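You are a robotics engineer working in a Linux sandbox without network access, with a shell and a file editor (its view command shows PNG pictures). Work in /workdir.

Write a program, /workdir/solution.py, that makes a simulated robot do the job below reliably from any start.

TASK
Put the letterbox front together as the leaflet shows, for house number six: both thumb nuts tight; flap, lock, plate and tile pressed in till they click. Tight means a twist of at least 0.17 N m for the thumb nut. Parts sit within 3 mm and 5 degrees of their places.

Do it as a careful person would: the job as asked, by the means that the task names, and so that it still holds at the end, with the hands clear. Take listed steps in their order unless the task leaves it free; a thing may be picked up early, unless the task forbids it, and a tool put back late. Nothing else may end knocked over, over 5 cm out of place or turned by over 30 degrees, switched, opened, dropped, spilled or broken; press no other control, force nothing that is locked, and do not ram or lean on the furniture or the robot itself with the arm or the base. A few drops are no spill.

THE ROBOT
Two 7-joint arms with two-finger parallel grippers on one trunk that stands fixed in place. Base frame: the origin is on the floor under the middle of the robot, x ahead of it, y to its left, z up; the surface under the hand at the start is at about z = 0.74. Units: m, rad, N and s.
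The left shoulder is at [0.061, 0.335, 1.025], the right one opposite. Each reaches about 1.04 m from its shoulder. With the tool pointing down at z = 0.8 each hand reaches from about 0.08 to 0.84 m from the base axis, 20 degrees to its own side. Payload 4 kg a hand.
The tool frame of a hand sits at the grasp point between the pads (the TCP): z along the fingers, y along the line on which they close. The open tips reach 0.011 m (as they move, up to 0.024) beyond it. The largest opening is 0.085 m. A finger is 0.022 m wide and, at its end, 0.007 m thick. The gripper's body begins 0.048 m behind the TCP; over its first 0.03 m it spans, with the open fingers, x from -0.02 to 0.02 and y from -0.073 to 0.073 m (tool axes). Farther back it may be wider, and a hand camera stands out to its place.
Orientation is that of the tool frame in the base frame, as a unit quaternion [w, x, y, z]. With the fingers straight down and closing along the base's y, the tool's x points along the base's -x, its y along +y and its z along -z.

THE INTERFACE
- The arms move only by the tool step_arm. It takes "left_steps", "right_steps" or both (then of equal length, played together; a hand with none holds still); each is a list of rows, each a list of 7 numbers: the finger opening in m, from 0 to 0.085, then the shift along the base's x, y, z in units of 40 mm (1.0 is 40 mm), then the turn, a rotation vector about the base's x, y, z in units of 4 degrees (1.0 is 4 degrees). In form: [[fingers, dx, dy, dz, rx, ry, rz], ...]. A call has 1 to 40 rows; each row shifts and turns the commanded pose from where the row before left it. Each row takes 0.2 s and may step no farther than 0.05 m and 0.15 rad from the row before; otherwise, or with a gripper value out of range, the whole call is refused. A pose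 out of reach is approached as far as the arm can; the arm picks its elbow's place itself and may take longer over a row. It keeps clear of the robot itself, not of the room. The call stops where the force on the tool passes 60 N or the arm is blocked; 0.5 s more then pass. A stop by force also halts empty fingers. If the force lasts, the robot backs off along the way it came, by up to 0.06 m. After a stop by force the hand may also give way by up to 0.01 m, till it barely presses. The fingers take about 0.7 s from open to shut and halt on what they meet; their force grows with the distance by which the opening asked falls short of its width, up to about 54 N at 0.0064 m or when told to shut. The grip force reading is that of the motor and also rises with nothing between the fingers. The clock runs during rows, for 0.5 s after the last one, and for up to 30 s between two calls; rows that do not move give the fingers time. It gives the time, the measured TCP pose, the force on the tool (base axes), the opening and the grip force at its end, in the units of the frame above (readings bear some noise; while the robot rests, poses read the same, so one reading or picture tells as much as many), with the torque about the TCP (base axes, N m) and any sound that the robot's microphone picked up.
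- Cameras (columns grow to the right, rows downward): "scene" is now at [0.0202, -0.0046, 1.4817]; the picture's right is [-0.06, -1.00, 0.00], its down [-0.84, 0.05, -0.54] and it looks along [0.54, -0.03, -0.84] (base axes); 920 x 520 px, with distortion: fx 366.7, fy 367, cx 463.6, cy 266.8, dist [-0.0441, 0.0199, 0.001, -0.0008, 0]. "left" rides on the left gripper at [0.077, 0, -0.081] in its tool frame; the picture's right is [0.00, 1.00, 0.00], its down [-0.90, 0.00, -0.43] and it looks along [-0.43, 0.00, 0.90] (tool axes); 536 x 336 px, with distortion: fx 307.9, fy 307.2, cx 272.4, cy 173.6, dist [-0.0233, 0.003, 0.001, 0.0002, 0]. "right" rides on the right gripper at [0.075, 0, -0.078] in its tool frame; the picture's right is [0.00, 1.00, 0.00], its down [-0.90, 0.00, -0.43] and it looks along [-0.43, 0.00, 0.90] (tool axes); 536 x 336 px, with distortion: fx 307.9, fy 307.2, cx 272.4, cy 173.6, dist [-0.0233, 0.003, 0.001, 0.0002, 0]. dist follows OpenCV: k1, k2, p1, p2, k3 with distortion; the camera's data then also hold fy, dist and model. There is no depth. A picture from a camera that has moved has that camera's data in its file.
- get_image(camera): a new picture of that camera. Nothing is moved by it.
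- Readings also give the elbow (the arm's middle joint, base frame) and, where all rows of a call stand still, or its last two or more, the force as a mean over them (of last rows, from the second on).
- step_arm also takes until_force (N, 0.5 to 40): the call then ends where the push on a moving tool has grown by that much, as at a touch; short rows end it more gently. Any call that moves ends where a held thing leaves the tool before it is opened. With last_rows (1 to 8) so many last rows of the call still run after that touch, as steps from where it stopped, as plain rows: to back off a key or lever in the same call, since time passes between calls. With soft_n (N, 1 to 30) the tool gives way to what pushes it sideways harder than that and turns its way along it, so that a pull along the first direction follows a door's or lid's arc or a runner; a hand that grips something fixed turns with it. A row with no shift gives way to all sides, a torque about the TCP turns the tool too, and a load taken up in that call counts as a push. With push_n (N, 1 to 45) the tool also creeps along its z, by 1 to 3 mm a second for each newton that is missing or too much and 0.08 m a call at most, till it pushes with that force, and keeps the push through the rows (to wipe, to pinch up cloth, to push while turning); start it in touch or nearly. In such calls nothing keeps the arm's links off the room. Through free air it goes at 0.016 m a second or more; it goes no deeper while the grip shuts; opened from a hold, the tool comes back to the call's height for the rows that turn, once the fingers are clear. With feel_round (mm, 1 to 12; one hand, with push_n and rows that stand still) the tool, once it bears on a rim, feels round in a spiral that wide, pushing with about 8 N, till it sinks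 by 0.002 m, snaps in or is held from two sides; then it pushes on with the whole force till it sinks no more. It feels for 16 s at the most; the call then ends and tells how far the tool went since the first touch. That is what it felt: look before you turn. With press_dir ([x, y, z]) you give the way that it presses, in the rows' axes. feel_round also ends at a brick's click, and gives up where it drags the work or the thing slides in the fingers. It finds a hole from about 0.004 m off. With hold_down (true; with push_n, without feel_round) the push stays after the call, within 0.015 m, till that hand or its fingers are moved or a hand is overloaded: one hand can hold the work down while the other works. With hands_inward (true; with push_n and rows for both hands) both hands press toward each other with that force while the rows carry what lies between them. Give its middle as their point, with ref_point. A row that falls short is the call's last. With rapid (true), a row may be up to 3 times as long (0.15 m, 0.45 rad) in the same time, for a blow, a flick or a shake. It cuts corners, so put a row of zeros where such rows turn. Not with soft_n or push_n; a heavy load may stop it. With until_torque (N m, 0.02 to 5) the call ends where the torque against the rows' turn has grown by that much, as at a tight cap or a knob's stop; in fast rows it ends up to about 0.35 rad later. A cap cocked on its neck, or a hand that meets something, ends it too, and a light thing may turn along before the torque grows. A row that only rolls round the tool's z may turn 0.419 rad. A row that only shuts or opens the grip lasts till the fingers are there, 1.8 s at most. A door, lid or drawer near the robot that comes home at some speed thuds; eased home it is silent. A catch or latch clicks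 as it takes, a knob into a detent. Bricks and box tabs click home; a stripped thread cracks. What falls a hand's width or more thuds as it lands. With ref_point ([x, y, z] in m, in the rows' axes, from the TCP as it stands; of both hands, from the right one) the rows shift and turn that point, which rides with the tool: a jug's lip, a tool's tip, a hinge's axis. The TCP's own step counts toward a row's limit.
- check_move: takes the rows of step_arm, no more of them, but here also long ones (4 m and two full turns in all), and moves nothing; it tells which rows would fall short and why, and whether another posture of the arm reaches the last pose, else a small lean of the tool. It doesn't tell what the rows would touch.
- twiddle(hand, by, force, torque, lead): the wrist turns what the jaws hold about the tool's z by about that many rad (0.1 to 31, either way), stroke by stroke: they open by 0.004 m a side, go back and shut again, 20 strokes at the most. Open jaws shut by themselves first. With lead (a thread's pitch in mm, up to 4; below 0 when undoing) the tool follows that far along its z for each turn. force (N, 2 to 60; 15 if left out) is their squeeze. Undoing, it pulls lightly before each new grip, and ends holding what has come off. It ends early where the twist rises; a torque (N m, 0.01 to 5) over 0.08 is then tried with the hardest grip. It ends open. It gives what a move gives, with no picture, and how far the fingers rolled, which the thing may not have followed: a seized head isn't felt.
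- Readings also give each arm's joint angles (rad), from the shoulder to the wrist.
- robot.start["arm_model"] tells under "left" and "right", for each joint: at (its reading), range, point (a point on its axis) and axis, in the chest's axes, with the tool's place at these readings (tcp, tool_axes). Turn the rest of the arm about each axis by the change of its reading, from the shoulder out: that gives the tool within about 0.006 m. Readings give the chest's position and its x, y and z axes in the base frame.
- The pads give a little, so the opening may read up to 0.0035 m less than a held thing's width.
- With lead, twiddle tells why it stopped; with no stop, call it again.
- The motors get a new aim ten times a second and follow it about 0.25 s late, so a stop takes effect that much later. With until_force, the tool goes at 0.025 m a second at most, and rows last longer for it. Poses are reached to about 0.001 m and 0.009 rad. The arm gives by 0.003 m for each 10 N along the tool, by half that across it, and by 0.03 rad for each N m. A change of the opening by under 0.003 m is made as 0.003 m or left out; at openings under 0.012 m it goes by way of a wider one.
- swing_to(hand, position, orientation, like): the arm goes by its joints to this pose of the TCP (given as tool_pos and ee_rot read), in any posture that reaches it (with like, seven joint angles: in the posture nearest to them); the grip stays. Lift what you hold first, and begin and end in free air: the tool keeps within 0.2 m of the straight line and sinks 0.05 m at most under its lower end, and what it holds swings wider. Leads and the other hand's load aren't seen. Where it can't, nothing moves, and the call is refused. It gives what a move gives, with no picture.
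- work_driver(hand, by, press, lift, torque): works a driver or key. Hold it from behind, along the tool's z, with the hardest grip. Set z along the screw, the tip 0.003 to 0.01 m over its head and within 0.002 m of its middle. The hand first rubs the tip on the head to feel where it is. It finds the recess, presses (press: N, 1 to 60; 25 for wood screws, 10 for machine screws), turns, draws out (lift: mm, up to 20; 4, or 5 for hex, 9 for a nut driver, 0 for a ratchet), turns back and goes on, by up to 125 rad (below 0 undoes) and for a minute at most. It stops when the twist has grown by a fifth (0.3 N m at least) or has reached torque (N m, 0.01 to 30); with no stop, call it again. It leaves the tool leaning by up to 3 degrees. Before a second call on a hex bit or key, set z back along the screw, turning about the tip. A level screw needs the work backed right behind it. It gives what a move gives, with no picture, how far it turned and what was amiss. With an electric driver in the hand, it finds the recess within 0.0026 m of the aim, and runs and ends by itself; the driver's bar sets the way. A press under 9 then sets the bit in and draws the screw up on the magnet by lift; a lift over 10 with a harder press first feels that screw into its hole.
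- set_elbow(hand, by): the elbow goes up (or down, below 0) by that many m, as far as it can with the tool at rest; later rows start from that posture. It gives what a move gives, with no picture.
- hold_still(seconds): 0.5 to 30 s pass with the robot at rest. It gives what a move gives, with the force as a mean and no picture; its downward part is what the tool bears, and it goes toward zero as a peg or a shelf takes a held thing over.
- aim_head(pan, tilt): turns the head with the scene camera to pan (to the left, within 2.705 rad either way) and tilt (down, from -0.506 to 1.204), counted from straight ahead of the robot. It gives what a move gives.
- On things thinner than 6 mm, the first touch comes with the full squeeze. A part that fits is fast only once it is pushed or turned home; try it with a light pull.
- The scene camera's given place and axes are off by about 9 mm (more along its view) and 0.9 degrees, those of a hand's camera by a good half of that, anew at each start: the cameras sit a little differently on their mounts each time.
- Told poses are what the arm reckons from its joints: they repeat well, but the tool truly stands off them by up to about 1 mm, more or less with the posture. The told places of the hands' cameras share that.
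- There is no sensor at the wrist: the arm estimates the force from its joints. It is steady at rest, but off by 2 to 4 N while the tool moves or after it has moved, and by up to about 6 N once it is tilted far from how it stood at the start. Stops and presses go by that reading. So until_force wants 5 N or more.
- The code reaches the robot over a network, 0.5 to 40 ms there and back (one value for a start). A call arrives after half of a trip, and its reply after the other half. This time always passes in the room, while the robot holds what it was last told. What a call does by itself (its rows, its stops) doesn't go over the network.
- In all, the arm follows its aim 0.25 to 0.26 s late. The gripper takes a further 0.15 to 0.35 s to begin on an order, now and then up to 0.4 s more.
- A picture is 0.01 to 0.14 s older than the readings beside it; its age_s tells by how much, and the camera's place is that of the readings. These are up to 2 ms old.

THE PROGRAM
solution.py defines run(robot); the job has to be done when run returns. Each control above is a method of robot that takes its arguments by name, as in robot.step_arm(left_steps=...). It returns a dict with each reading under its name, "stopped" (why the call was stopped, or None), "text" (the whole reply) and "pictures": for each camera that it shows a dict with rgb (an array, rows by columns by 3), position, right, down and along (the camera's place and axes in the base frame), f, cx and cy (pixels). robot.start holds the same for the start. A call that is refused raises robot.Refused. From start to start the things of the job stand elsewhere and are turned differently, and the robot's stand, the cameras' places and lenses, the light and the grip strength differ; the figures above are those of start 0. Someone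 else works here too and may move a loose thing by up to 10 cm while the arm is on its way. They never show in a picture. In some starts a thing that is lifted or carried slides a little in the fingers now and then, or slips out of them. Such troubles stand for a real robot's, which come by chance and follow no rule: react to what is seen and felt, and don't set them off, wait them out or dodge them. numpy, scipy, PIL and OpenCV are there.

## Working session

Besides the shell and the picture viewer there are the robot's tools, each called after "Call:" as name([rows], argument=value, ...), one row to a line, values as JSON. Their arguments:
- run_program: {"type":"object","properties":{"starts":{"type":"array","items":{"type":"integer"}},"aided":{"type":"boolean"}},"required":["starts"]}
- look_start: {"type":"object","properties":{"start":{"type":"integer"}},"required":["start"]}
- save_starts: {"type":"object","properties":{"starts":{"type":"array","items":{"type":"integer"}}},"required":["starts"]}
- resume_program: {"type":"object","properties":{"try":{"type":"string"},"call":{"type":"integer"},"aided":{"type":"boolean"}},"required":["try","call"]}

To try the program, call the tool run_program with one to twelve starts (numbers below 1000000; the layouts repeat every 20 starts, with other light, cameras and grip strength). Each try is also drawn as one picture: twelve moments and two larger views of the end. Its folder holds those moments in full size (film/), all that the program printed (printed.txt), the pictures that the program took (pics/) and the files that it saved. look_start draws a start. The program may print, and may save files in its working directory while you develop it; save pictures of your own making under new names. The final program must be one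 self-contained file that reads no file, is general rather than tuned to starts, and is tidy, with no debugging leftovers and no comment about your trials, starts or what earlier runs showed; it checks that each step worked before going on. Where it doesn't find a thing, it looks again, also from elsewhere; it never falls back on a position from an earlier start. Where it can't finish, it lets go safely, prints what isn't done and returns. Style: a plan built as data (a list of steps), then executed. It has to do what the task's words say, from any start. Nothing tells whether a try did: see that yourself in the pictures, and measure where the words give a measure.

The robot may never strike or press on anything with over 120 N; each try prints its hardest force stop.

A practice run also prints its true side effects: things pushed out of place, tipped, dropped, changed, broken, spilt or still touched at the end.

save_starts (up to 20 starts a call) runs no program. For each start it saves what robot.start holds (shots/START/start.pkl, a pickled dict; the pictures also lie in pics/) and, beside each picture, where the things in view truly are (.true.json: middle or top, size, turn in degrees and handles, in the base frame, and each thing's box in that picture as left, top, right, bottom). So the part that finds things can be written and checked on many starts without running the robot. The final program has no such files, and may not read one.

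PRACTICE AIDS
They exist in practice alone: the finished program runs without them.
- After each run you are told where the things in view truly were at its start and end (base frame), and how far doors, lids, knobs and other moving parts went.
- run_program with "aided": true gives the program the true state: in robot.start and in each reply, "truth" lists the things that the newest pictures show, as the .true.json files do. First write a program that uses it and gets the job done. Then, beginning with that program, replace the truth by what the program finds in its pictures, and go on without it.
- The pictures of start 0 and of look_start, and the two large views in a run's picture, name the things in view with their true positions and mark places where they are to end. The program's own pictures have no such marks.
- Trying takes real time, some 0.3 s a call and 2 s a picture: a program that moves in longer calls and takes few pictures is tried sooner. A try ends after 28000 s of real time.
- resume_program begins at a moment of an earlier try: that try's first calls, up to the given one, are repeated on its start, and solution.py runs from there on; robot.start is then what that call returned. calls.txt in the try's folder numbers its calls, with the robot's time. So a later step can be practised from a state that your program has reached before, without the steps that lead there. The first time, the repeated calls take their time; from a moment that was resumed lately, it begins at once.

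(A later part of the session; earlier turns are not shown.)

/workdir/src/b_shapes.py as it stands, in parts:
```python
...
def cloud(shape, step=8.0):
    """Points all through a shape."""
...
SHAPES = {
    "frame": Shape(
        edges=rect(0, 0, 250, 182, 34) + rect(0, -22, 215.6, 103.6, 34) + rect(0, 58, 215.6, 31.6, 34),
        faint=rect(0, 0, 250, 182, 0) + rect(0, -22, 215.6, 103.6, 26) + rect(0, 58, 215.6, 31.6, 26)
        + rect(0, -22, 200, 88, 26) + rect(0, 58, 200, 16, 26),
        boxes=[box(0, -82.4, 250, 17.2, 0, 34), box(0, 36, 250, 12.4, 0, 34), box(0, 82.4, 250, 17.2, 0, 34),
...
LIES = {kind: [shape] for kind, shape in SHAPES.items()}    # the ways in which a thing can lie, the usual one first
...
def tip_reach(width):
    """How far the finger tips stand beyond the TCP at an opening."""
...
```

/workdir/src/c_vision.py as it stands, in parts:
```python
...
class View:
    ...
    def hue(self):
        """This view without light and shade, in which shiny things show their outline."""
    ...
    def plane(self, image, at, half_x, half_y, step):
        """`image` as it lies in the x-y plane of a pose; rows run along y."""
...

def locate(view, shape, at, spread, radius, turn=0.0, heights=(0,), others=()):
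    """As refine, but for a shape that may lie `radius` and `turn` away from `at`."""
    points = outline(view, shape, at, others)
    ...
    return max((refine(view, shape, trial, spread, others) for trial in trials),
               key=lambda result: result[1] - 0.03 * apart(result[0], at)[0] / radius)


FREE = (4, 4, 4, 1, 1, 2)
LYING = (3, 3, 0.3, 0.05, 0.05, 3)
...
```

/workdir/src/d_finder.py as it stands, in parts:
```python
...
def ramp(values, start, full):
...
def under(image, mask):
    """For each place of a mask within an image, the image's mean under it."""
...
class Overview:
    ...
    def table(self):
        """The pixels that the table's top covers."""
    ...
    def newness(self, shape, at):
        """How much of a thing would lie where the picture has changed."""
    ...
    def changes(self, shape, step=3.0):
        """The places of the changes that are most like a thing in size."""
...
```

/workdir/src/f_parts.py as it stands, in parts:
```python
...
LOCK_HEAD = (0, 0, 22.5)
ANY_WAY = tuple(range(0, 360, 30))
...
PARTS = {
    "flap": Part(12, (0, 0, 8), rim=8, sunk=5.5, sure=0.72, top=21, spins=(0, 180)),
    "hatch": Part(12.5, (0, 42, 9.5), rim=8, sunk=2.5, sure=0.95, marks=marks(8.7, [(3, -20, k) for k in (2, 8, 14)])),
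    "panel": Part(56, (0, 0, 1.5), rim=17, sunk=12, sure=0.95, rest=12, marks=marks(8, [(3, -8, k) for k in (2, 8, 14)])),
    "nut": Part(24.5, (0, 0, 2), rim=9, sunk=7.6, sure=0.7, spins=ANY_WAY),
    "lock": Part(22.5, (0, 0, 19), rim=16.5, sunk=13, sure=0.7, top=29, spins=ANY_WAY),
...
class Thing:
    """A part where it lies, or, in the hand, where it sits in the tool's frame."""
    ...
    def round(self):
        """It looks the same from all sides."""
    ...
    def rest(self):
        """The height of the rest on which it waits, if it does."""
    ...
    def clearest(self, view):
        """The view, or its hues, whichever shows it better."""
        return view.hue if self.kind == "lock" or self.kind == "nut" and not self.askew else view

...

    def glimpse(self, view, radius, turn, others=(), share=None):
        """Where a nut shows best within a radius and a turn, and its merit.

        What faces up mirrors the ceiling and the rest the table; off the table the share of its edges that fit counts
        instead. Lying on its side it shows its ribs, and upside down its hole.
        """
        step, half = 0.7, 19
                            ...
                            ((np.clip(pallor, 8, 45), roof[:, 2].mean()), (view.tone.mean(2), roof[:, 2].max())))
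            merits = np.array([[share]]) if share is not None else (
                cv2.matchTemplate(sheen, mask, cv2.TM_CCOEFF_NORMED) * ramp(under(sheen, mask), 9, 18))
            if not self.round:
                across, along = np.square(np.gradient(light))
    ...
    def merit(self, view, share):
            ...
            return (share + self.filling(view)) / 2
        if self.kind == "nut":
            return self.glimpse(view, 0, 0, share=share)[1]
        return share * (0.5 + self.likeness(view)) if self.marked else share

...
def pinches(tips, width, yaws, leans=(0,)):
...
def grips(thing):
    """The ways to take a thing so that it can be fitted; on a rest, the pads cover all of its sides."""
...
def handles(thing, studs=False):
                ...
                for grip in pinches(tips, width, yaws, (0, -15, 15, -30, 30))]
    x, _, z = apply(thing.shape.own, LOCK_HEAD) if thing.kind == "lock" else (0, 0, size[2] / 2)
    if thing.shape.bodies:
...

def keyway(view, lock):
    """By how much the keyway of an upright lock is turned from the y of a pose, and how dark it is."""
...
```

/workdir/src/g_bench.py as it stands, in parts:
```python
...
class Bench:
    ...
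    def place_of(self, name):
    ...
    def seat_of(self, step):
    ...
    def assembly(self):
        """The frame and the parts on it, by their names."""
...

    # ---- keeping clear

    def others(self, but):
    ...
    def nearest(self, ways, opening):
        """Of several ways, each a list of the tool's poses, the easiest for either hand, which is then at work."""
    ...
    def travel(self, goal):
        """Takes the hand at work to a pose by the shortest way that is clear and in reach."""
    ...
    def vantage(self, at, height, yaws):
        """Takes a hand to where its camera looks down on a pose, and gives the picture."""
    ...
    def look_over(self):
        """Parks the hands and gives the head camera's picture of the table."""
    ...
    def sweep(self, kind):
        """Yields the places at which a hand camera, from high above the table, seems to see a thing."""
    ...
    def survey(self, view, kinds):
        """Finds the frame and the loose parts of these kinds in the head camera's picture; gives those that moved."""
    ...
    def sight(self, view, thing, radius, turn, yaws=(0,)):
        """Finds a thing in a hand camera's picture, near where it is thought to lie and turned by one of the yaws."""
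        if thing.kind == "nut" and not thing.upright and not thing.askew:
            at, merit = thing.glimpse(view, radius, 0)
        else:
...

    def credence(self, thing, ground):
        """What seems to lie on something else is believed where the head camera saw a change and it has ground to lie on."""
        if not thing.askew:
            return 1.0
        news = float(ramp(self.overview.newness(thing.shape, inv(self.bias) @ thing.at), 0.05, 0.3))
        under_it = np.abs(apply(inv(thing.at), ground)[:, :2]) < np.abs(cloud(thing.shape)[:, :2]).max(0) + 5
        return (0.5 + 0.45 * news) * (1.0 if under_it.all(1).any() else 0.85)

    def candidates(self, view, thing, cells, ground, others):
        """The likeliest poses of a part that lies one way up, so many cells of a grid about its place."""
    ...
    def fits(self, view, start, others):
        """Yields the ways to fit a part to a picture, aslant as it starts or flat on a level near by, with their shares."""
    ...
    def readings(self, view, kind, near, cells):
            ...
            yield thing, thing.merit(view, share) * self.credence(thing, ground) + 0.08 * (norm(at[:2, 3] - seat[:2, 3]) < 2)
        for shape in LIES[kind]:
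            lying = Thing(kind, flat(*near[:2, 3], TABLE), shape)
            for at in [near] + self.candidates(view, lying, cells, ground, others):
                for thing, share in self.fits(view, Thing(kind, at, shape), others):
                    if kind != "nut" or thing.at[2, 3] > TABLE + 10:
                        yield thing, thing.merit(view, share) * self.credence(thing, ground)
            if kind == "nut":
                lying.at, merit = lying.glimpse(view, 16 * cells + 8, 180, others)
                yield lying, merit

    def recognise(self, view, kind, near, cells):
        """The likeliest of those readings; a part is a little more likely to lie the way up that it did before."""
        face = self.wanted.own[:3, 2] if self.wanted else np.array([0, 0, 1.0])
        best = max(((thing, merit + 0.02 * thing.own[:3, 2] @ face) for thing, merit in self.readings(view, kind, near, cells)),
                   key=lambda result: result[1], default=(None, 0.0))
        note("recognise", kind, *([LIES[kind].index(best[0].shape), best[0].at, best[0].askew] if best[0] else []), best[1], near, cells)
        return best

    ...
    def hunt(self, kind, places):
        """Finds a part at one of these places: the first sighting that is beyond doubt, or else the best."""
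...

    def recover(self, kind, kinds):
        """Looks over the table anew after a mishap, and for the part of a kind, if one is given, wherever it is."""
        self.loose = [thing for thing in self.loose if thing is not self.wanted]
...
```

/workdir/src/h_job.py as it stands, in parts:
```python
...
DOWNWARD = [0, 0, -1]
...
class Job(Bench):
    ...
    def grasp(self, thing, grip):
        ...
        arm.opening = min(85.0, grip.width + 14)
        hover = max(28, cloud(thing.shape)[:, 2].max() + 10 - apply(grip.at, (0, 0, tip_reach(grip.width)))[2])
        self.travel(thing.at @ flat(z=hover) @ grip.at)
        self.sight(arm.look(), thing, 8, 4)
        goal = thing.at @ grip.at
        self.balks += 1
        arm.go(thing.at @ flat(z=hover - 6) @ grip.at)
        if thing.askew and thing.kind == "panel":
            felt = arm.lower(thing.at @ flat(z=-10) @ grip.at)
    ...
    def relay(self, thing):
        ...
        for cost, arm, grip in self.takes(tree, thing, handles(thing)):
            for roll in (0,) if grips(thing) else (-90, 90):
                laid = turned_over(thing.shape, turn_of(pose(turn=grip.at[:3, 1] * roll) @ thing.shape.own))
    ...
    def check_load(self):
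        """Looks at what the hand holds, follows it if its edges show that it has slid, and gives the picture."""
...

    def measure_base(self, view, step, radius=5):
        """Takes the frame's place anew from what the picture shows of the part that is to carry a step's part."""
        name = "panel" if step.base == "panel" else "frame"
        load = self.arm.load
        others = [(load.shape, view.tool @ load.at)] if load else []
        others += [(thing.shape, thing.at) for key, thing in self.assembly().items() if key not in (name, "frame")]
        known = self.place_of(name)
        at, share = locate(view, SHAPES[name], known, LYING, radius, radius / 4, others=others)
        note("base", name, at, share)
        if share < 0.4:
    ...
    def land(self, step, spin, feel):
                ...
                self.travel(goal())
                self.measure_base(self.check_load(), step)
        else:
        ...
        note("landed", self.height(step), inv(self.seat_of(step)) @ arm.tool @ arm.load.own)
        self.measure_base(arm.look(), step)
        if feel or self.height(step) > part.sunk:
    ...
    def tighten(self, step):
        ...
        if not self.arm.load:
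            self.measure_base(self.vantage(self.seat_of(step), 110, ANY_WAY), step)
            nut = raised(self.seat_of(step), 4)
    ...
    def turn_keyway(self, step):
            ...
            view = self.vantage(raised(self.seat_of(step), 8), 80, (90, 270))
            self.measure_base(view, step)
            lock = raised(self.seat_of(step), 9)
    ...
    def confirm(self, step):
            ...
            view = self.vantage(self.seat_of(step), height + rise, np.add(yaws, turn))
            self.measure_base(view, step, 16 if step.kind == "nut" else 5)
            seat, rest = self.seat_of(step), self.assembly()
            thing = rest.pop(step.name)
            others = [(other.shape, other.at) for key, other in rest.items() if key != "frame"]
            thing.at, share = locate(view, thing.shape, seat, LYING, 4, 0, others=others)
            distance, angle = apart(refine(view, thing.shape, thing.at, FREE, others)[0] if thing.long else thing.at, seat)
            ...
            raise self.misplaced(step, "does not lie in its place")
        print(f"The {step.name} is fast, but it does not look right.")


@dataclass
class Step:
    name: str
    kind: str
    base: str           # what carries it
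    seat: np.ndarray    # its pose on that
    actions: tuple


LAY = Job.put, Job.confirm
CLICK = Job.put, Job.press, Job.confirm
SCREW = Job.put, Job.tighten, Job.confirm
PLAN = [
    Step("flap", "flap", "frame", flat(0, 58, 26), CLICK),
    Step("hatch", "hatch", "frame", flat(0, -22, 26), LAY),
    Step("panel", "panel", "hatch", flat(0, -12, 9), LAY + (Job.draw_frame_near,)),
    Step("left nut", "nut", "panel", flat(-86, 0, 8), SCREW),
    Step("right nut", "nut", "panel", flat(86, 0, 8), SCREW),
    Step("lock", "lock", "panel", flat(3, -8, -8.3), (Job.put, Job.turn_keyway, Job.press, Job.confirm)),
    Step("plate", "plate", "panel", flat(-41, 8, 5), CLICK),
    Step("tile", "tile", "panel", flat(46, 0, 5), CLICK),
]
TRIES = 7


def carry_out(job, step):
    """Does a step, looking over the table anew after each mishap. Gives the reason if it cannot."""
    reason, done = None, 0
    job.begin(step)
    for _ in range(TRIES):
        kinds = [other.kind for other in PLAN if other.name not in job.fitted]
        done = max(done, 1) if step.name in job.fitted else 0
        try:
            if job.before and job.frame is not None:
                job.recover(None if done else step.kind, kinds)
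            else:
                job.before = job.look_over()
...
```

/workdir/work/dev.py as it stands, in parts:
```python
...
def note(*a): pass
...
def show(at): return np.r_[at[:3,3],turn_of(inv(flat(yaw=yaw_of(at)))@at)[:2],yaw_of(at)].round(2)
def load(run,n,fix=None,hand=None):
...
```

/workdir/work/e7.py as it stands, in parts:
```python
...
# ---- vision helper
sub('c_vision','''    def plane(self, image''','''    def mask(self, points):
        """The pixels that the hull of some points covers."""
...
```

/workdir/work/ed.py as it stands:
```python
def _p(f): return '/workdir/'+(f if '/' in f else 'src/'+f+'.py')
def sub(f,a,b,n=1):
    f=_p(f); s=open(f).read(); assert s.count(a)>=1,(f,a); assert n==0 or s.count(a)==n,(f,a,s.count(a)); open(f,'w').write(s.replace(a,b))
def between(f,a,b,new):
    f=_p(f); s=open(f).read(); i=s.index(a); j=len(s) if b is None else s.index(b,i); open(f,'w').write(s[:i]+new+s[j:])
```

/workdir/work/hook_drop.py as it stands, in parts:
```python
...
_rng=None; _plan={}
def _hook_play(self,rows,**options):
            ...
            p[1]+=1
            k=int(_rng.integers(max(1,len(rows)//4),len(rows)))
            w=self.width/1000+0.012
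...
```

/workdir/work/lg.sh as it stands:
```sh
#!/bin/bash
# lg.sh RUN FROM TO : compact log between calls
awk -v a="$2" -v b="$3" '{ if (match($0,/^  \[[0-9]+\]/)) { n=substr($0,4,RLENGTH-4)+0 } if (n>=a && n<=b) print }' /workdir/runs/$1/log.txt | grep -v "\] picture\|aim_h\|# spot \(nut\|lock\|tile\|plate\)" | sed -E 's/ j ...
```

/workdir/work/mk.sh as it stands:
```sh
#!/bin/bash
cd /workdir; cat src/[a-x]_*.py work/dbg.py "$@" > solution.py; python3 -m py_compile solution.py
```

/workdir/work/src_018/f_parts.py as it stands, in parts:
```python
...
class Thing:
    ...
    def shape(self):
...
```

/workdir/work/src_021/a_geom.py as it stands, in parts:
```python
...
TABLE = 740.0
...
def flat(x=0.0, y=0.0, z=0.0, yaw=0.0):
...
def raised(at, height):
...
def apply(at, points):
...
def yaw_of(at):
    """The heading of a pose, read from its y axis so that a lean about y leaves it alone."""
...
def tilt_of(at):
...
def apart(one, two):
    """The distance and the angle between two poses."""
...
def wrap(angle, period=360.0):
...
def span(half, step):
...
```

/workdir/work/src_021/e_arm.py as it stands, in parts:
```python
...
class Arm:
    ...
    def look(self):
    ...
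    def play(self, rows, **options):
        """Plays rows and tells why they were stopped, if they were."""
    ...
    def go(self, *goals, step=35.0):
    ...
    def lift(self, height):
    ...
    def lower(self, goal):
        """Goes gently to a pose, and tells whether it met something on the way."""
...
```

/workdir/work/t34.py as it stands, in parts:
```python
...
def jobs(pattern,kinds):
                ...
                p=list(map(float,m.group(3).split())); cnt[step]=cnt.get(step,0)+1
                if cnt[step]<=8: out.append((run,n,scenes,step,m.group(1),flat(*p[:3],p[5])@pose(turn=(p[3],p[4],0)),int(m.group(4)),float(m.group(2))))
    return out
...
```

```bash
cd /workdir && rm -rf work/src_022 && cp -r src work/src_022 && cat > work/e12.py <<'E'
from ed import *
sub('c_vision','''def locate(view, shape, at, spread, radius, turn=0.0, heights=(0,), others=()):
    """As refine, but for a shape that may lie `radius` and `turn` away from `at`."""''','''def locate(view, shape, at, spread, radius, turn=0.0, heights=(0,), others=(), doubt=0.03):
    """As refine, but for a shape that may lie `radius` and `turn` away from `at`, if it fits better by `doubt` there."""''')
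sub('c_vision','result[1] - 0.03 * apart(result[0], at)[0] / radius','result[1] - doubt * apart(result[0], at)[0] / radius')
sub('h_job','LYING, radius, radius / 4, others=others)','LYING, radius, radius / 4, others=others, doubt=1 / radius)')
sub('h_job','TRIES = 7','TRIES = 10')

# nuts on the frame
sub('f_parts','''        return view.hue if self.kind == "lock" or self.kind == "nut" and not self.askew else view''','''        return view.hue if self.kind == "lock" or self.kind == "nut" and not self.askew else view''')
sub('f_parts','''    def glimpse(self, view, radius, turn, others=(), share=None):
        """Where a nut shows best within a radius and a turn, and its merit.

        What faces up mirrors the ceiling and the rest the table; off the table the share of its edges that fit counts
        instead. Lying on its side it shows its ribs, and upside down its hole.
        """''','''    def glimpse(self, view, radius, turn, others):
        """Where a nut on the table shows best within a radius and a turn, and its merit.

        What faces up mirrors the ceiling and the rest the table. On its side it shows its ribs, and upside down its hole.
        """''')
sub('f_parts','''            merits = np.array([[share]]) if share is not None else (
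                cv2.matchTemplate(sheen, mask, cv2.TM_CCOEFF_NORMED) * ramp(under(sheen, mask), 9, 18))
''','''            merits = cv2.matchTemplate(sheen, mask, cv2.TM_CCOEFF_NORMED) * ramp(under(sheen, mask), 9, 18)
''')
sub('f_parts','''        if self.kind == "nut":
            return self.glimpse(view, 0, 0, share=share)[1]
''','')
sub('f_parts','''def keyway(view, lock):''','''def lumps(view, at, radius):
    """Yields the poses, shifted from `at` by up to a radius, that are most like a nut's, any way up, and their merits."""
    half = 19
    image = np.dstack([view.hue.tone, 40 * np.log(view.tone.mean(2) + 10)])
    image = view.plane(image, raised(at, 11), radius + half, radius + half, 1)
    x, y = np.meshgrid(span(half, 1), span(half, 1))
    away, merits = np.hypot(x, y), 0
    for heading in range(0, 360, 20):
        sector = np.abs(wrap(np.degrees(np.arctan2(y, x)) - heading)) < 15
        inner, outer = (sector & (away > low) & (away < low + 2.5) for low in (10, 14))
        contrast = norm(cv2.filter2D(image, -1, inner / inner.sum() - outer / outer.sum()), axis=2)[half:-half, half:-half]
        merits += np.sqrt(contrast / (contrast + 8)) / 18
    for row, column in np.argwhere((merits == cv2.dilate(merits, np.ones((15, 15)))) & (merits > 0.65)):
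        yield at @ flat(column - radius, row - radius), merits[row, column] ** 2


def keyway(view, lock):''')
sub('f_parts','''    x, _, z = apply(thing.shape.own, LOCK_HEAD) if''','''    if thing.kind == "nut" and thing.askew:
        return [replace(grip, at=grip.at @ flat(aside), cost=grip.cost + abs(aside) / 4)
                for grip in pinches(part.tips, part.width + 2, ANY_WAY, (0, -15, 15)) for aside in (0, -4, 4)]
    x, _, z = apply(thing.shape.own, LOCK_HEAD) if''')
sub('g_bench','''        if thing.kind == "nut" and not thing.upright and not thing.askew:
            at, merit = thing.glimpse(view, radius, 0)''','''        if thing.kind == "nut" and not thing.upright:
            at, merit = thing.glimpse(view, radius, 0, ())''')
between('g_bench','''        for shape in LIES[kind]:
            lying = Thing''','''    def recognise(''','''        for shape in LIES[kind]:
            lying = Thing(kind, flat(*near[:2, 3], TABLE), shape)
            if kind == "nut":
                lying.at, merit = lying.glimpse(view, 16 * cells + 8, 180, others)
                yield lying, merit
                continue
            for at in [near] + self.candidates(view, lying, cells, ground, others):
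                for thing, share in self.fits(view, Thing(kind, at, shape), others):
                    yield thing, thing.merit(view, share) * self.credence(thing, ground)
        if kind == "nut":
            fast = [thing.at for thing in self.assembly().values() if thing.kind == kind]
            for at, merit in lumps(view, flat(*near[:2, 3], TABLE + 41, yaw_of(self.frame)), 16 * cells + 8):
                if (np.abs((inv(self.frame) @ at)[:2, 3]) < (125, 91)).all() and all(apart(at, it)[0] > 22 for it in fast):
                    thing = Thing(kind, at, askew=True)
                    yield thing, merit * self.credence(thing, ground)

''')
sub('h_job','''        self.sight(arm.look(), thing, 8, 4)
''','''        if not (thing.askew and thing.kind == "nut"):
            self.sight(arm.look(), thing, 8, 4)
''')
sub('h_job','''        if thing.askew and thing.kind == "panel":''','''        if thing.askew and thing.kind in ("panel", "nut"):''')
sub('h_job','for roll in (0,) if grips(thing) else (-90, 90):','for roll in (0,) if thing.askew or grips(thing) else (-90, 90):')
E
cd work && python3 e12.py && cd .. && grep -n "def lies_in_seat" -A8 src/h_job.py; grep -n "def readings" -A12 src/g_bench.py
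```

```text
340:    def lies_in_seat(self, step):
341-        """Tells whether a step's part has fallen into its hole."""
342-        part, off = PARTS[step.kind], inv(self.seat_of(step)) @ self.wanted.own
343-        turn = min(abs(wrap(yaw_of(off) - spin)) for spin in part.spins)
344-        return (not self.doubted and norm(off[:2, 3]) < 3 and off[2, 3] < max(4, part.sunk)
345-                and tilt_of(off) < (2.5 if self.wanted.long else 10) and (self.wanted.round or turn < 5))
346-
347-    def put(self, step):
348-        """Fetches a step's part and leaves it in its hole. A nut stays in the fingers."""
291:    def readings(self, view, kind, near, cells):
292-        """Yields the ways in which a picture may show a part near a place, however it lies, with their merits."""
293-        ground = self.ground(None, near, 210 if Thing(kind, near).long else 80)
294-        others = [(thing.shape, thing.at) for thing in self.others(None)]
295-        seat = self.seat_of(self.step)
296-        for part in (0, 0.45, 0.9) if apart(near, seat)[0] < 100 and not self.doubted else ():
297-            at, share = refine(view, SHAPES[kind], raised(seat, part * PARTS[kind].sunk), LYING, others)
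298-            thing = Thing(kind, at, askew=True)
299-            yield thing, thing.merit(view, share) * self.credence(thing, ground) + 0.08 * (norm(at[:2, 3] - seat[:2, 3]) < 2)
300-        for shape in LIES[kind]:
301-            lying = Thing(kind, flat(*near[:2, 3], TABLE), shape)
302-            if kind == "nut":
303-                lying.at, merit = lying.glimpse(view, 16 * cells + 8, 180, others)
```

```bash
cd /workdir && cat > work/e13.py <<'E'
from ed import *
sub('f_parts','''        return view.hue if self.kind == "lock" or self.kind == "nut" and not self.askew else view''','''        return view.hue if self.shape.bodies else view''')
sub('h_job','''        return (not self.doubted and norm(off[:2, 3]) < 3 and''','''        return (not self.doubted and norm(off[:2, 3]) < (6 if step.kind == "nut" else 3) and''')
sub('h_job','''tip_reach(grip.width)))[2])
        self.travel(''','''tip_reach(grip.width)))[2]) + 6 * thing.askew
        self.travel(''')
sub('h_job','''    def measure_base(self, view, step, radius=5):
        """Takes the frame's place anew from what the picture shows of the part that is to carry a step's part."""
        name = "panel" if step.base == "panel" else "frame"
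''','''    def measure_base(self, view, base, radius=5):
        """Takes the frame's place anew from a picture: by the panel if that is the base, else by its own edges."""
        name = "panel" if base == "panel" else "frame"
''')
sub('h_job','self.measure_base(self.check_load(), step)','self.measure_base(self.check_load(), step.base)',2)
sub('h_job','self.measure_base(arm.look(), step)','self.measure_base(arm.look(), step.base)')
sub('h_job','110, ANY_WAY), step)','110, ANY_WAY), step.base)')
sub('h_job','self.measure_base(view, step)','self.measure_base(view, step.base)')
sub('h_job','self.measure_base(view, step, 16','self.measure_base(view, step.base, 16')
between('g_bench','''
    def recover(self, kind, kinds):''',None,'')
sub('h_job','''        print(f"The {step.name} is fast, but it does not look right.")
''','''        print(f"The {step.name} is fast, but it does not look right.")

    # ---- putting things right

    def reseat(self, step):
        """Lays the hatch back into the frame, with all that it carries, if it has been lifted onto the rim."""
        for _ in range(2 if "panel" in self.fitted else 0):
            view = self.vantage(self.frame, 190, ANY_WAY)
            self.measure_base(view, "frame", 16)
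            place, hatch = self.place_of("panel"), self.place_of("hatch")
            at, share = locate(view, SHAPES["panel"], place, FREE, 8, 3, (0, 4), self.occluders("panel"))
            distance, angle = apart(at, place)
            note("reseat", inv(place) @ at, share, distance, angle)
            if share < 0.5 or distance < 3.5 and angle < 1.4:
                return
            start, end = self.nearest(lambda arm: [[off @ hatch @ grip.at for off in (at @ inv(place), flat())]
                                                   for grip in grips(Thing("hatch", hatch))], PARTS["hatch"].width + 14)
            arm = self.arm
            self.travel(raised(start, 25))
            if not arm.lower(raised(start, 2)):
                arm.grip(0)
                arm.go(raised(start, 8), raised(end, 14), step=8)
                arm.lower(raised(end, -2))
                arm.play([arm.row()] * 3, push_n=12, feel_round=3, press_dir=DOWNWARD)
                arm.aim = None
                arm.grip(PARTS["hatch"].width + 14)
            arm.lift(45)

    def recover(self, step, kinds):
        """Looks over the table anew after a mishap, and for a step's part wherever it is, unless that is in its place."""
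        self.loose = [thing for thing in self.loose if thing is not self.wanted]
        moved = self.survey(self.look_over(), kinds)
        self.reseat(step)
        if step.name not in self.fitted:
            self.loose = [thing for thing in self.loose if thing.kind != step.kind or thing not in moved]
            places = [thing.at for thing in moved + [self.wanted] if thing and thing.kind == step.kind]
            places += [self.bias @ at for at in self.overview.changes(LIES[step.kind][0])]
            self.hunt(step.kind, itertools.chain(places, self.sweep(step.kind)))
''')
sub('h_job','job.recover(None if done else step.kind, kinds)','job.recover(step, kinds)')
sub('h_job','''flat(86, 0, 8), SCREW),''','''flat(86, 0, 8), SCREW + (Job.reseat,)),''')
sub('h_job','''        load = self.arm.load
        others = [(load.shape, view.tool @ load.at)] if load else []
        others += [(thing.shape, thing.at) for key, thing in self.assembly().items() if key not in (name, "frame")]
        known = self.place_of(name)
        at, share = locate(view, SHAPES[name], known, LYING, radius, radius / 4, others=others, doubt=1 / radius)
''','''        known = self.place_of(name)
        at, share = locate(view, SHAPES[name], known, LYING, radius, radius / 4, (0,), self.occluders(name), 1 / radius)
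''')
sub('h_job','''            seat, rest = self.seat_of(step), self.assembly()
            thing = rest.pop(step.name)
            others = [(other.shape, other.at) for key, other in rest.items() if key != "frame"]
''','''            seat, thing, others = self.seat_of(step), self.assembly()[step.name], self.occluders(step.name)
''')
sub('g_bench','''    # ---- keeping clear
''','''    def occluders(self, name):
        """The shapes, with their poses, that may hide some of a part of the assembly."""
        things = [thing for key, thing in self.assembly().items() if key not in (name, "frame")]
        held = [(arm.load.shape, arm.tool @ arm.load.at) for arm in self.arms if arm.load]
        return held + [(thing.shape, thing.at) for thing in things]

    # ---- keeping clear
''')
E
cd work && python3 e13.py && cd .. && bash work/mk.sh && cat > work/t47.py <<'E'
exec(open('/workdir/work/dev.py').read())
import re
from multiprocessing import Pool
J=[]
for d in sorted(glob.glob('/workdir/runs/02[012]_*')):
    for l in open(d+'/log.txt'):
        m=re.match(r'  \[(\d+)\] picture (\w+)',l)
        if m: n=int(m.group(1))
        m=re.match(r'# frame \[([^\]]*)\] ([\d.]+)',l)
        if m and float(m.group(2))>.5: J.append((os.path.basename(d),n,list(map(float,m.group(1).split()))))
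def job(a):
    run,n,p=a; v=load(run,n); st=v.state
    if 'panel' not in st['fitted']: return None
    F=flat(p[0],p[1],740,p[5]); place=F@st['fitted']['panel'][1]
    oth=[(SHAPES[k],F@at) for nn,(k,at) in st['fitted'].items() if nn!='panel']
    at,share=locate(v,SHAPES['panel'],place,FREE,8,3,(0,4),oth)
    T=[x for x in v.truth if x['name']=='face panel'][0]
    return run,n,show(inv(place)@at),share,apart(at,place),T['centre'][2],T['tilt']
with Pool(2) as p: R=[r for r in p.map(job,J) if r]
print(len(R),'share',np.percentile([r[3] for r in R],(0,5,50)))
for r in R:
    if r[4][0]>2.5 or r[4][1]>1.1 or r[5]>.781: print(r[0],r[1],r[2],round(r[3],2),np.round(r[4],2),r[5:])
E
python3 work/t47.py
```

```text
92 share [0.18 0.77 0.9 ]
020_start55 177 [ 0.56  0.6   9.81  0.51 -3.15 -0.27] 0.88 [9.84 3.2 ] (0.789, 5)
021_start41 156 [-0.49  0.09  4.08 -0.16  1.68 -0.12] 0.87 [4.11 1.69] (0.783, 2)
021_start41 203 [-0.76  0.1   4.13 -0.12  1.64 -0.13] 0.87 [4.2  1.65] (0.783, 2)
021_start41 327 [-0.72  0.11  4.03 -0.12  1.64 -0.16] 0.86 [4.1  1.65] (0.783, 2)
021_start41 454 [-0.74  0.05  3.95 -0.19  1.64 -0.2 ] 0.85 [4.02 1.66] (0.783, 2)
021_start41 579 [-0.76  0.09  4.2  -0.17  1.64 -0.17] 0.86 [4.26 1.66] (0.783, 2)
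021_start41 706 [-0.73  0.03  4.22 -0.21  1.61 -0.17] 0.86 [4.28 1.63] (0.783, 2)
021_start51 173 [ 2.86  1.31  2.5   0.55 -0.51  0.26] 0.96 [4.02 0.79] (0.78, 0)
021_start51 338 [ 3.7   0.74  2.76  0.4  -0.68 -0.01] 0.69 [4.68 0.79] (0.78, 0)
022_start43 565 [-1.12  1.19  1.97 -0.15  0.59  0.3 ] 0.97 [2.56 0.68] (0.78, 0)
022_start43 593 [-1.29  1.17  1.9  -0.3   0.56  0.25] 0.98 [2.57 0.68] (0.78, 0)
022_start43 658 [-1.31  1.13  1.88 -0.24  0.57  0.16] 0.97 [2.56 0.64] (0.78, 0)
022_start44 180 [ 2.16 -0.05  1.7   0.19 -0.05  0.48] 0.96 [2.75 0.52] (0.78, 0)
022_start44 204 [ 2.35  1.23  1.57  0.14 -0.14 -0.11] 0.95 [3.08 0.22] (0.78, 0)
022_start44 459 [ 2.51  0.95  1.16 -0.05 -0.12 -0.03] 0.81 [2.93 0.14] (0.78, 0)
022_start49 434 [ 3.29  0.39  4.51 -0.18 -1.52 -0.04] 0.88 [5.6  1.53] (0.784, 2)
022_start49 468 [ 3.26  0.26  4.51 -0.22 -1.71 -0.01] 0.89 [5.57 1.72] (0.784, 2)
022_start49 502 [ 3.31  0.22  4.39 -0.06 -1.52  0.06] 0.89 [5.5  1.52] (0.784, 2)
022_start49 533 [ 3.25  0.26  4.71 -0.21 -1.61  0.  ] 0.87 [5.73 1.62] (0.784, 2)
022_start49 567 [ 3.26  0.3   4.26 -0.08 -1.61 -0.  ] 0.89 [5.37 1.62] (0.784, 2)
022_start49 598 [ 3.27  0.26  4.54 -0.17 -1.59  0.02] 0.85 [5.6 1.6] (0.784, 2)
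```

```bash
cd /workdir && cat > work/t48.py <<'E'
exec(open('/workdir/work/dev.py').read())
for r,n in (('021_start41',156),('020_start55',177),('022_start49',434)):
    v=load(r,n); print(r,[(x['name'],x['centre'],x['tilt']) for x in v.truth if 'hatch' in x['name'] or x['name']=='face panel'])
E
python3 work/t48.py; bash work/lg.sh 021_start41 100 160 140 | grep -v "chose\|swing" | tail -62
```

```text
021_start41 [('letterbox hatch', [0.516, -0.044, 0.782], 2), ('face panel', [0.528, -0.049, 0.783], 2)]
020_start55 [('letterbox hatch', [0.358, 0.028, 0.779], 0), ('face panel', [0.347, 0.029, 0.789], 5)]
022_start49 [('letterbox hatch', [0.411, 0.064, 0.783], 2), ('face panel', [0.422, 0.058, 0.784], 2)]
[100] 214.7 l  [441.6 236.0 793.8 0.2 -0.0 100.2] F [0.5, -0.5, -0.6] w 70.0 
# sight panel [441.1 237.3 752.3 0.0 -0.0 -79.9] [84.4] [84.4] 8
[102] 215.7 l  [440.2 237.5 786.7 -0.2 -0.1 99.9] F [-0.4, -1.3, -0.6] w 70.0 
[103] 218.1 l UF [441.2 236.8 765.5 -0.2 -0.1 99.9] F [0.8, -1.4, 0.5] w 70.0 
[104] 219.0 l  [441.3 237.9 764.5 -0.1 0.3 100.4] F [1.1, -1.4, -0.1] w 70.0 
[105] 219.9 l  [441.3 236.6 764.5 -0.2 -0.1 99.8] F [0.2, -1.0, -0.2] w 70.0 
[106] 220.8 l  [441.7 237.9 765.1 0.1 0.2 100.2] F [0.7, -1.1, -0.7] w 70.0 
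[107] 222.4 l  [441.5 237.8 765.3 0.1 0.2 100.2] F [0.7, -1.0, -0.6] w 56.1 
# gripped panel [442.0 237.7 752.7 0.0 -0.0 -79.8] 0.81 offset [-0.6 1.0 -0.2 0.2 0.3 0.1]
[109] 223.6 l  [441.3 237.3 795.6 0.1 0.2 100.2] F [0.5, -1.1, -4.0] w 56.1 
[110] 229.4 l  [550.8 13.0 838.1 0.4 0.1 -110.4] F [0.5, 0.7, -1.8] w 56.1 
# held panel [-0.4 0.1 -0.4 0.0 0.4 -0.0] 0.74
# base frame [495.2 -35.9 740.2 -0.0 -0.0 69.7] 0.98
[112] 232.1 l  [528.8 -47.7 813.4 -0.2 0.1 -110.4] F [-0.5, -0.8, -1.5] w 56.1 
# held panel [-0.1 -0.1 -0.0 -0.0 0.0 -0.2] 0.71
[114] 233.1 l  [528.7 -47.9 811.7 -0.2 0.1 -110.4] F [-0.1, -0.2, -1.0] w 56.1 
[115] 234.0 l  [528.7 -48.0 811.3 0.4 0.3 -110.4] F [0.5, -0.5, -1.4] w 56.1 
[116] 235.5 l UF [528.5 -47.5 804.5 0.4 0.3 -110.4] F [1.1, -0.6, -1.6] w 56.1 ["stopped in row 5 (left hand): touch
# landed 16.90 [0.2 0.0 16.9 -0.2 -0.1 -0.0]
# base frame [495.3 -36.0 740.4 -0.0 -0.0 69.9] 0.97
[118] 239.3 l {'push_n': 12, 'feel_round': 3, 'press_dir': [0, 0, -1]} [528.1 -48.4 797.6 0.2 3.2 -110.9] F [0.7, -0.8, -1.2] w 56.1 ['the l
# before wiggle 10.03 [-0.2 0.2 10.0 -0.1 -3.0 -0.7]
[119] 243.1 l {'push_n': 10, 'press_dir': [0, 0, -1]} [526.9 -48.8 795.8 -0.0 2.8 -111.0] F [-3.5, 1.8, 8.0] w 56.1 
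# felt 8.22 [-1.1 1.3 8.2 0.1 -2.6 -0.9]
[120] 245.0 l  [526.8 -48.7 796.0 0.0 2.9 -110.9] F [0.6, -0.8, -0.4] w 64.5 
[121] 246.3 l  [528.3 -48.8 835.8 0.4 3.0 -110.9] F [1.0, -1.4, -1.5] w 64.5 
[123] 248.7 l  [542.3 -13.7 919.7 0.2 0.4 -110.1] F [0.5, -0.5, -1.0] w 85.1 
# base frame [495.4 -35.8 740.3 -0.0 0.0 69.8] 1.00
# confirm panel [-1.5 -0.4 0.2 0.0 0.0 0.1] 0.93 1.76 0.31 0.85
# STEP left nut
[125] 254.0 l  [300.3 479.6 1075.6 0.3 0.3 -90.2] F [0.9, -1.4, 0.0] w 85.1 
[130] 260.1 r  [530.8 -294.9 864.7 0.1 -0.1 119.8] F [-0.1, 0.8, -0.5] w 85.1 
# sight nut [513.5 -267.3 740.0 -0.0 -0.0 -0.0] [95.8] [95.8] 24
# direct 4.46 False 0
[133] 263.9 r  [513.5 -267.5 794.4 -0.2 0.3 150.0] F [-0.2, -0.2, 0.4] w 38.5 
# sight nut [514.0 -267.1 740.0 -0.0 -0.0 0.1] [66.7] [66.7] 8
[135] 264.9 r  [514.0 -267.5 787.5 0.1 -0.2 150.0] F [1.1, 0.2, 1.2] w 38.5 
[136] 267.2 r UF [513.5 -266.9 765.7 0.1 -0.2 150.0] F [1.1, -0.5, 0.4] w 38.5 
[137] 268.1 r  [514.9 -267.0 765.8 0.1 -0.1 149.9] F [1.5, -0.2, 0.6] w 38.5 
[138] 269.1 r  [513.8 -266.7 766.5 -0.1 0.1 150.3] F [1.2, 0.2, 0.4] w 38.5 
[139] 270.0 r  [513.5 -266.7 766.2 -0.1 0.1 150.3] F [1.3, 0.2, 0.3] w 38.5 
[140] 271.3 r  [513.7 -266.7 765.7 -0.0 0.1 149.8] F [1.6, -0.1, 0.6] w 24.9 
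# gripped nut [513.9 -267.4 740.0 -0.0 0.0 0.0] 0.61 offset [0.1 -0.7 -0.1 0.2 0.1 0.3]
[142] 272.5 r  [514.1 -267.0 795.9 -0.1 0.1 149.7] F [0.5, 0.6, -1.5] w 24.9 
[143] 275.3 r  [497.8 -128.4 850.5 0.2 0.4 160.0] F [1.0, -0.3, -1.8] w 24.9 
# base panel [527.9 -47.5 775.2 0.0 0.0 69.4] 0.70
[145] 277.4 r  [497.2 -127.5 826.9 0.0 -0.2 159.4] F [1.2, 0.2, 0.3] w 37.6 
# HOOK drop left nut 1 6 [497.4 -128.1 801.1 0.1 0.3 9.5]
# FAILED left nut the right hand did not get there: the held thing left the tool (hook) 
[146] 278.8 r  [497.2 -127.6 827.1 0.0 -0.2 159.4] F [0.9, -0.1, 0.8] w 24.9 
[147] 280.3 r  [501.5 -162.3 840.3 -0.0 0.1 157.0] F [1.3, 0.5, -1.0] w 0.0 ['stopped in row 4 (right hand): the held thing left the tool; t
[148] 281.4 r  [501.5 -162.1 840.4 -0.0 0.1 157.0] F [1.2, 0.6, -1.0] w 9.9 
[149] 282.6 r  [501.3 -161.7 900.3 -0.1 0.2 157.0] F [-0.1, 1.0, -0.3] w 9.9 
[150] 286.6 r  [299.7 -480.0 1080.6 0.3 -0.2 90.0] F [1.2, 0.5, -0.5] w 9.9 
# spot frame [469.0 -36.0 740.0 0.0 0.0 70.0] 0.69
[155] 297.7 r  [526.5 -47.9 929.7 -0.2 0.1 160.0] F [0.3, -0.8, 0.9] w 84.7 
# frame [495.2 -35.2 739.6 -0.0 0.0 69.4] 0.71
[158] 305.6 r  [527.8 -145.9 900.2 -0.2 0.2 150.1] F [0.7, 0.2, 0.1] w 84.7 
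# recognise nut 1 [511.1 -138.7 783.0 -0.0 0.0 69.6] True 0.50 [497.4 -128.1 801.1 0.1 0.3 9.5] 2
```

```bash
cd /workdir && cat > work/e14.py <<'E'
from ed import *
sub('h_job','''            distance, angle = apart(at, place)
            note("reseat", inv(place) @ at, share, distance, angle)
            if share < 0.5 or distance < 3.5 and angle < 1.4:
''','''            note("reseat", inv(place) @ at, share)
            if share < 0.5 or tilt_of(at) < 1.2:
''')
E
cd work && python3 e14.py && cd .. && sed -i 's/ok=lambda r: r\[5\] is not None and r\[5\]<7 and r\[6\]<(8 if kind in(.flap.,.hatch.,.panel.) else 25)/ok=lambda r: r[5] is not None and (r[5]<12 if kind=="nut" else r[5]<7 and r[6]<(8 if kind in("flap","hatch","panel") else 25))/; s/if cnt\[step\]<=8/if cnt[step]<=30/' work/t34.py && time python3 work/t34.py '02[12]_*' nut | cut -c1-1200
```

```text
nut right [0.5  0.55 0.56 0.57 0.57 0.57 0.58 0.59 0.59 0.59 0.6  0.6  0.6  0.6  0.61 0.61 0.61 0.62 0.63 0.63 0.64 0.64 0.64 0.64 0.65 0.65 0.65 0.65 0.65 0.66 0.66 0.66 0.66 0.66 0.66 0.67 0.67 0.68 0.68
 0.68 0.69 0.69 0.69 0.69 0.69 0.71 0.71 0.73 0.73 0.73 0.75 0.77 0.77 0.77 0.77 0.8  0.81 0.81 0.83 0.83 0.85 0.87 0.87 0.88 0.89 0.9  0.9  0.9  0.91 0.91 0.91 0.92 0.92 0.92 0.93 0.93 0.93 0.93
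 0.94 0.94 0.94 0.95 0.95 0.95 0.96 0.96 0.97 0.97 0.97 0.97 0.97 0.97 0.98 0.98 0.98 0.98 0.98 0.98 0.98 0.98 0.98 0.98 0.98 0.99 0.99 0.99 0.99 0.99 0.99 0.99 0.99 0.99 0.99 0.99 0.99 0.99 0.99
 0.99 0.99 0.99 1.   1.   1.   1.   1.   1.   1.   1.   1.01 1.03 1.03 1.04 1.04 1.04 1.04 1.04 1.04 1.04 1.04 1.04 1.04 1.04 1.04 1.04 1.04 1.04 1.05 1.05 1.05 1.05 1.05 1.05 1.05 1.05 1.06 1.06
 1.06 1.06 1.06 1.06 1.06 1.06 1.06 1.06 1.06 1.07 1.07 1.07 1.07 1.07 1.07 1.07 1.07 1.07 1.07 1.07 1.08 1.08 1.08 1.08 1.08 1.08 1.08 1.08 1.08 1.08 1.08 1.08 1.08 1.08 1.08 1.08 1.08 1.08 1.08
 1.09 1.09 1.09 1.09 1.09 1.09 1.09 1.09 1.09 1.09 1.09 1.09 1.1  1.1  1.1  1.1  1.11 1.11 1.12]
   wrong 021_start40 245 2 m 0.63 err 456 believed [ 108. -513.  740.    0.    0.   40.] lie 1 truth (array([ 429., -189.,  750.]), 0)
   wrong 021_start40 248 2 m 0.68 err 363 believed [ 189. -462.  740.    0.    0.   -0.] lie 0 truth (array([ 429., -189.,  750.]), 0)
   wrong 021_start40 254 1 m 0.47 err 363 believed [ 165. -439.  740.    0.    0.   -0.] lie 0 truth (array([ 429., -189.,  750.]), 0)
   wrong 021_start40 257 2 m 0.52 err 376 believed [ 156. -448.  740.    0.    0.   -0.] lie 0 truth (array([ 429., -189.,  750.]), 0)
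   wrong 021_start40 260 1 m 0.53 err 372 believed [ 160. -445.  740.    0.    0.   -0.] lie 0 truth (array([ 429., -189.,  750.]), 0)
   wrong 021_start40 268 2 m 0.67 err 37 believed [ 459. -167.  740.    0.    0.  -10.] lie 1 truth (array([ 429., -189.,  750.]), 0)
   wrong 021_start40 271 1 m 0.58 err 34 believed [ 457. -170.  740.    0.    0.  -10.] lie 1 truth (array([ 429., -189.,  750.]), 0)
   wrong 021_start41 159 2 m 0.46 err 69 believed [ 512. -138.  781.    0.    0.   69.] lie 0 truth (array([515., -69., 797.]), 90)
   wrong 021_start41 162 1 m 0.46 err 69 believed [ 512. -138.  781.    0.    0.   69.] lie 0 truth (array([515., -69., 797.]), 90)
   wrong 021_start41 165 2 m 0.49 err 67 believed [ 463. -112.  781.    0.    0.   69.] lie 0 truth (array([515., -69., 797.]), 90)
   wrong 021_start41 168 1 m 0.43 err 83 believed [ 444. -111.  781.    0.    0.   69.] lie 0 truth (array([515., -69., 797.]), 90)
   wrong 021_start47 401 2 m 0.81 err 641 believed [  83. -530.  740.    0.    0. -140.] lie 1 truth (array([375.,  39., 794.]), 0)
   wrong 021_start47 404 1 m 0.55 err 634 believed [ 114. -537.  740.    0.    0.   -0.] lie 1 truth (array([375.,  39., 794.]), 0)
   wrong 021_start47 413 2 m 0.43 err 328 believed [ 578. -215.  740.    0.    0.   -0.] lie 0 truth (array([375.,  39., 794.]), 0)
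   wrong 021_start47 432 2 m 0.47 err 474 believed [ 778.  286.  740.    0.    0. -180.] lie 1 truth (array([375.,  39., 794.]), 0)
   wrong 021_start47 454 2 m 0.81 err 636 believed [  89. -528.  740.    0.    0. -140.] lie 1 truth (array([375.,  39., 794.]), 0)
   wrong 021_start47 457 1 m 0.53 err 633 believed [ 106. -532.  740.    0.    0.   -0.] lie 0 truth (array([375.,  39., 794.]), 0)
   wrong 021_start47 467 2 m 0.56 err 562 believed [ 183. -487.  740.    0.    0.  -70.] lie 1 truth (array([375.,  39., 794.]), 0)
   wrong 021_start47 470 1 m 0.53 err 561 believed [ 211. -496.  740.    0.    0.   10.] lie 1 truth (array([375.,  39., 794.]), 0)
   wrong 021_start47 476 2 m 0.47 err 342 believed [ 535. -261.  740.    0.    0.   60.] lie 1 truth (array([375.,  39., 794.]), 0)
   wrong 021_start47 542 2 m 0.92 err 400 believed [ 603. -287.  740.    0.    0.  -30.] lie 1 truth (array([375.,  39., 794.]), 0)
   wrong 021_start47 545 1 m 0.97 err 401 believed [ 604. -287.  740.    0.    0.  -30.] lie 1 truth (array([375.,  39., 794.]), 0)
   wrong 021_start47 564 2 m 0.91 err 401 believed [ 604. -287.  740.    0.    0.  160.] lie 1 truth (array([375.,  39., 794.]), 0)
   wrong 021_start47 567 1 m 0.95 err 401 believed [ 604. -288.  740.    0.    0.  -30.] lie 1 truth (array([375.,  39., 794.]), 0)
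   wrong 021_start47 575 2 m 0.65 err 338 believed [ 568. -236.  740.    0.    0. -120.] lie 1 truth (array([375.,  39., 794.]), 0)
   wrong 021_start47 578 1 m 0.48 err 341 believed [ 573. -236.  740.    0.    0.   30.] lie 1 truth (array([375.,  39., 794.]), 0)
   wrong 021_start47 597 2 m 0.68 err 399 believed [ 606. -283.  740.    0.    0.  170.] lie 1 truth (array([375.,  39., 794.]), 0)
   wrong 021_start47 600 1 m 0.61 err 345 believed [ 574. -240.  740.    0.    0.   60.] lie 1 truth (array([375.,  39., 794.]), 0)
   wrong 022_start43 365 2 m 0.71 err 28 believed [ 484. -254.  740.    0.    0.   90.] lie 1 truth (array([ 457., -246.,  750.]), 0)
   wrong 022_start43 382 2 m 0.53 err 321 believed [915. 240. 740.   0.   0.  -0.] lie 0 truth (array([610., 149., 791.]), 164)
   wrong 022_start43 539 2 m 0.52 err 29 believed [499. 140. 781.   0.   0. 178.] lie 0 truth (array([528., 144., 793.]), 41)
   wrong 022_start43 542 1 m 0.50 err 26 believed [517. 120. 781.   0.   0. 178.] lie 0 truth (array([528., 144., 793.]), 41)
   wrong 022_start43 545 1 m 0.54 err 30 believed [498. 141. 781.   0.   0. 178.] lie 0 truth (array([528., 144., 793.]), 41)
   wrong 022_start43 548 1 m 0.47 err 34 believed [494. 140. 781.   0.   0. 178.] lie 0 truth (array([528., 144., 793.]), 41)
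   wrong 022_start48 284 1 m 0.72 err 12 believed [ 450. -169.  740.    0.    0. -150.] lie 1 truth (array([ 446., -158.,  750.]), 180)
   wrong 022_start49 324 2 m 0.57 err 528 believed [411. 551. 740.   0.   0. -70.] lie 1 truth (array([391.,  25., 790.]), 180)
   wrong 022_start49 327 1 m 0.62 err 547 believed [411. 571. 740.   0.   0.  80.] lie 1 truth (array([391.,  25., 790.]), 180)
   wrong 022_start49 334 2 m 0.51 err 12 believed [383.  15. 781.   0.   0.  56.] lie 0 truth (array([391.,  25., 790.]), 180)
real	0m49.948s
user	1m33.586s
sys	0m5.071s
```

```bash
cd /workdir && cat > work/e15.py <<'E'
from ed import *
between('g_bench','''    def credence(self, thing, ground):''','''    def candidates(''','''    def credence(self, thing, ground):
        """What is easily mistaken is believed where the head camera saw a change, and where it has ground to lie on."""
        news = float(ramp(self.overview.newness(thing.shape, inv(self.bias) @ thing.at), 0.05, 0.3))
        if not thing.askew:
            return 0.8 + 0.2 * news if thing.kind == "nut" else 1.0
        under_it = np.abs(apply(inv(thing.at), ground)[:, :2]) < np.abs(cloud(thing.shape)[:, :2]).max(0) + 5
        return (0.5 + 0.45 * news) * (1.0 if under_it.all(1).any() else 0.85)

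''')
sub('g_bench','''                yield lying, merit
''','''                yield lying, merit * self.credence(lying, ground)
''')
sub('work/hook_drop.py','k=int(_rng.integers(max(1,len(rows)//4),len(rows)))','k=int(_rng.integers(max(1,int(len(rows)*LATE)),len(rows)))')
E
cd work && python3 e15.py && cd .. && cat > work/hook_cfg.py <<'E'
SEED=3
PD=1.0
LATE=0.7
DROP={'left nut','right nut'}
E
bash work/mk.sh work/hook_cfg.py work/hook_drop.py
```

```text
(no output)
```

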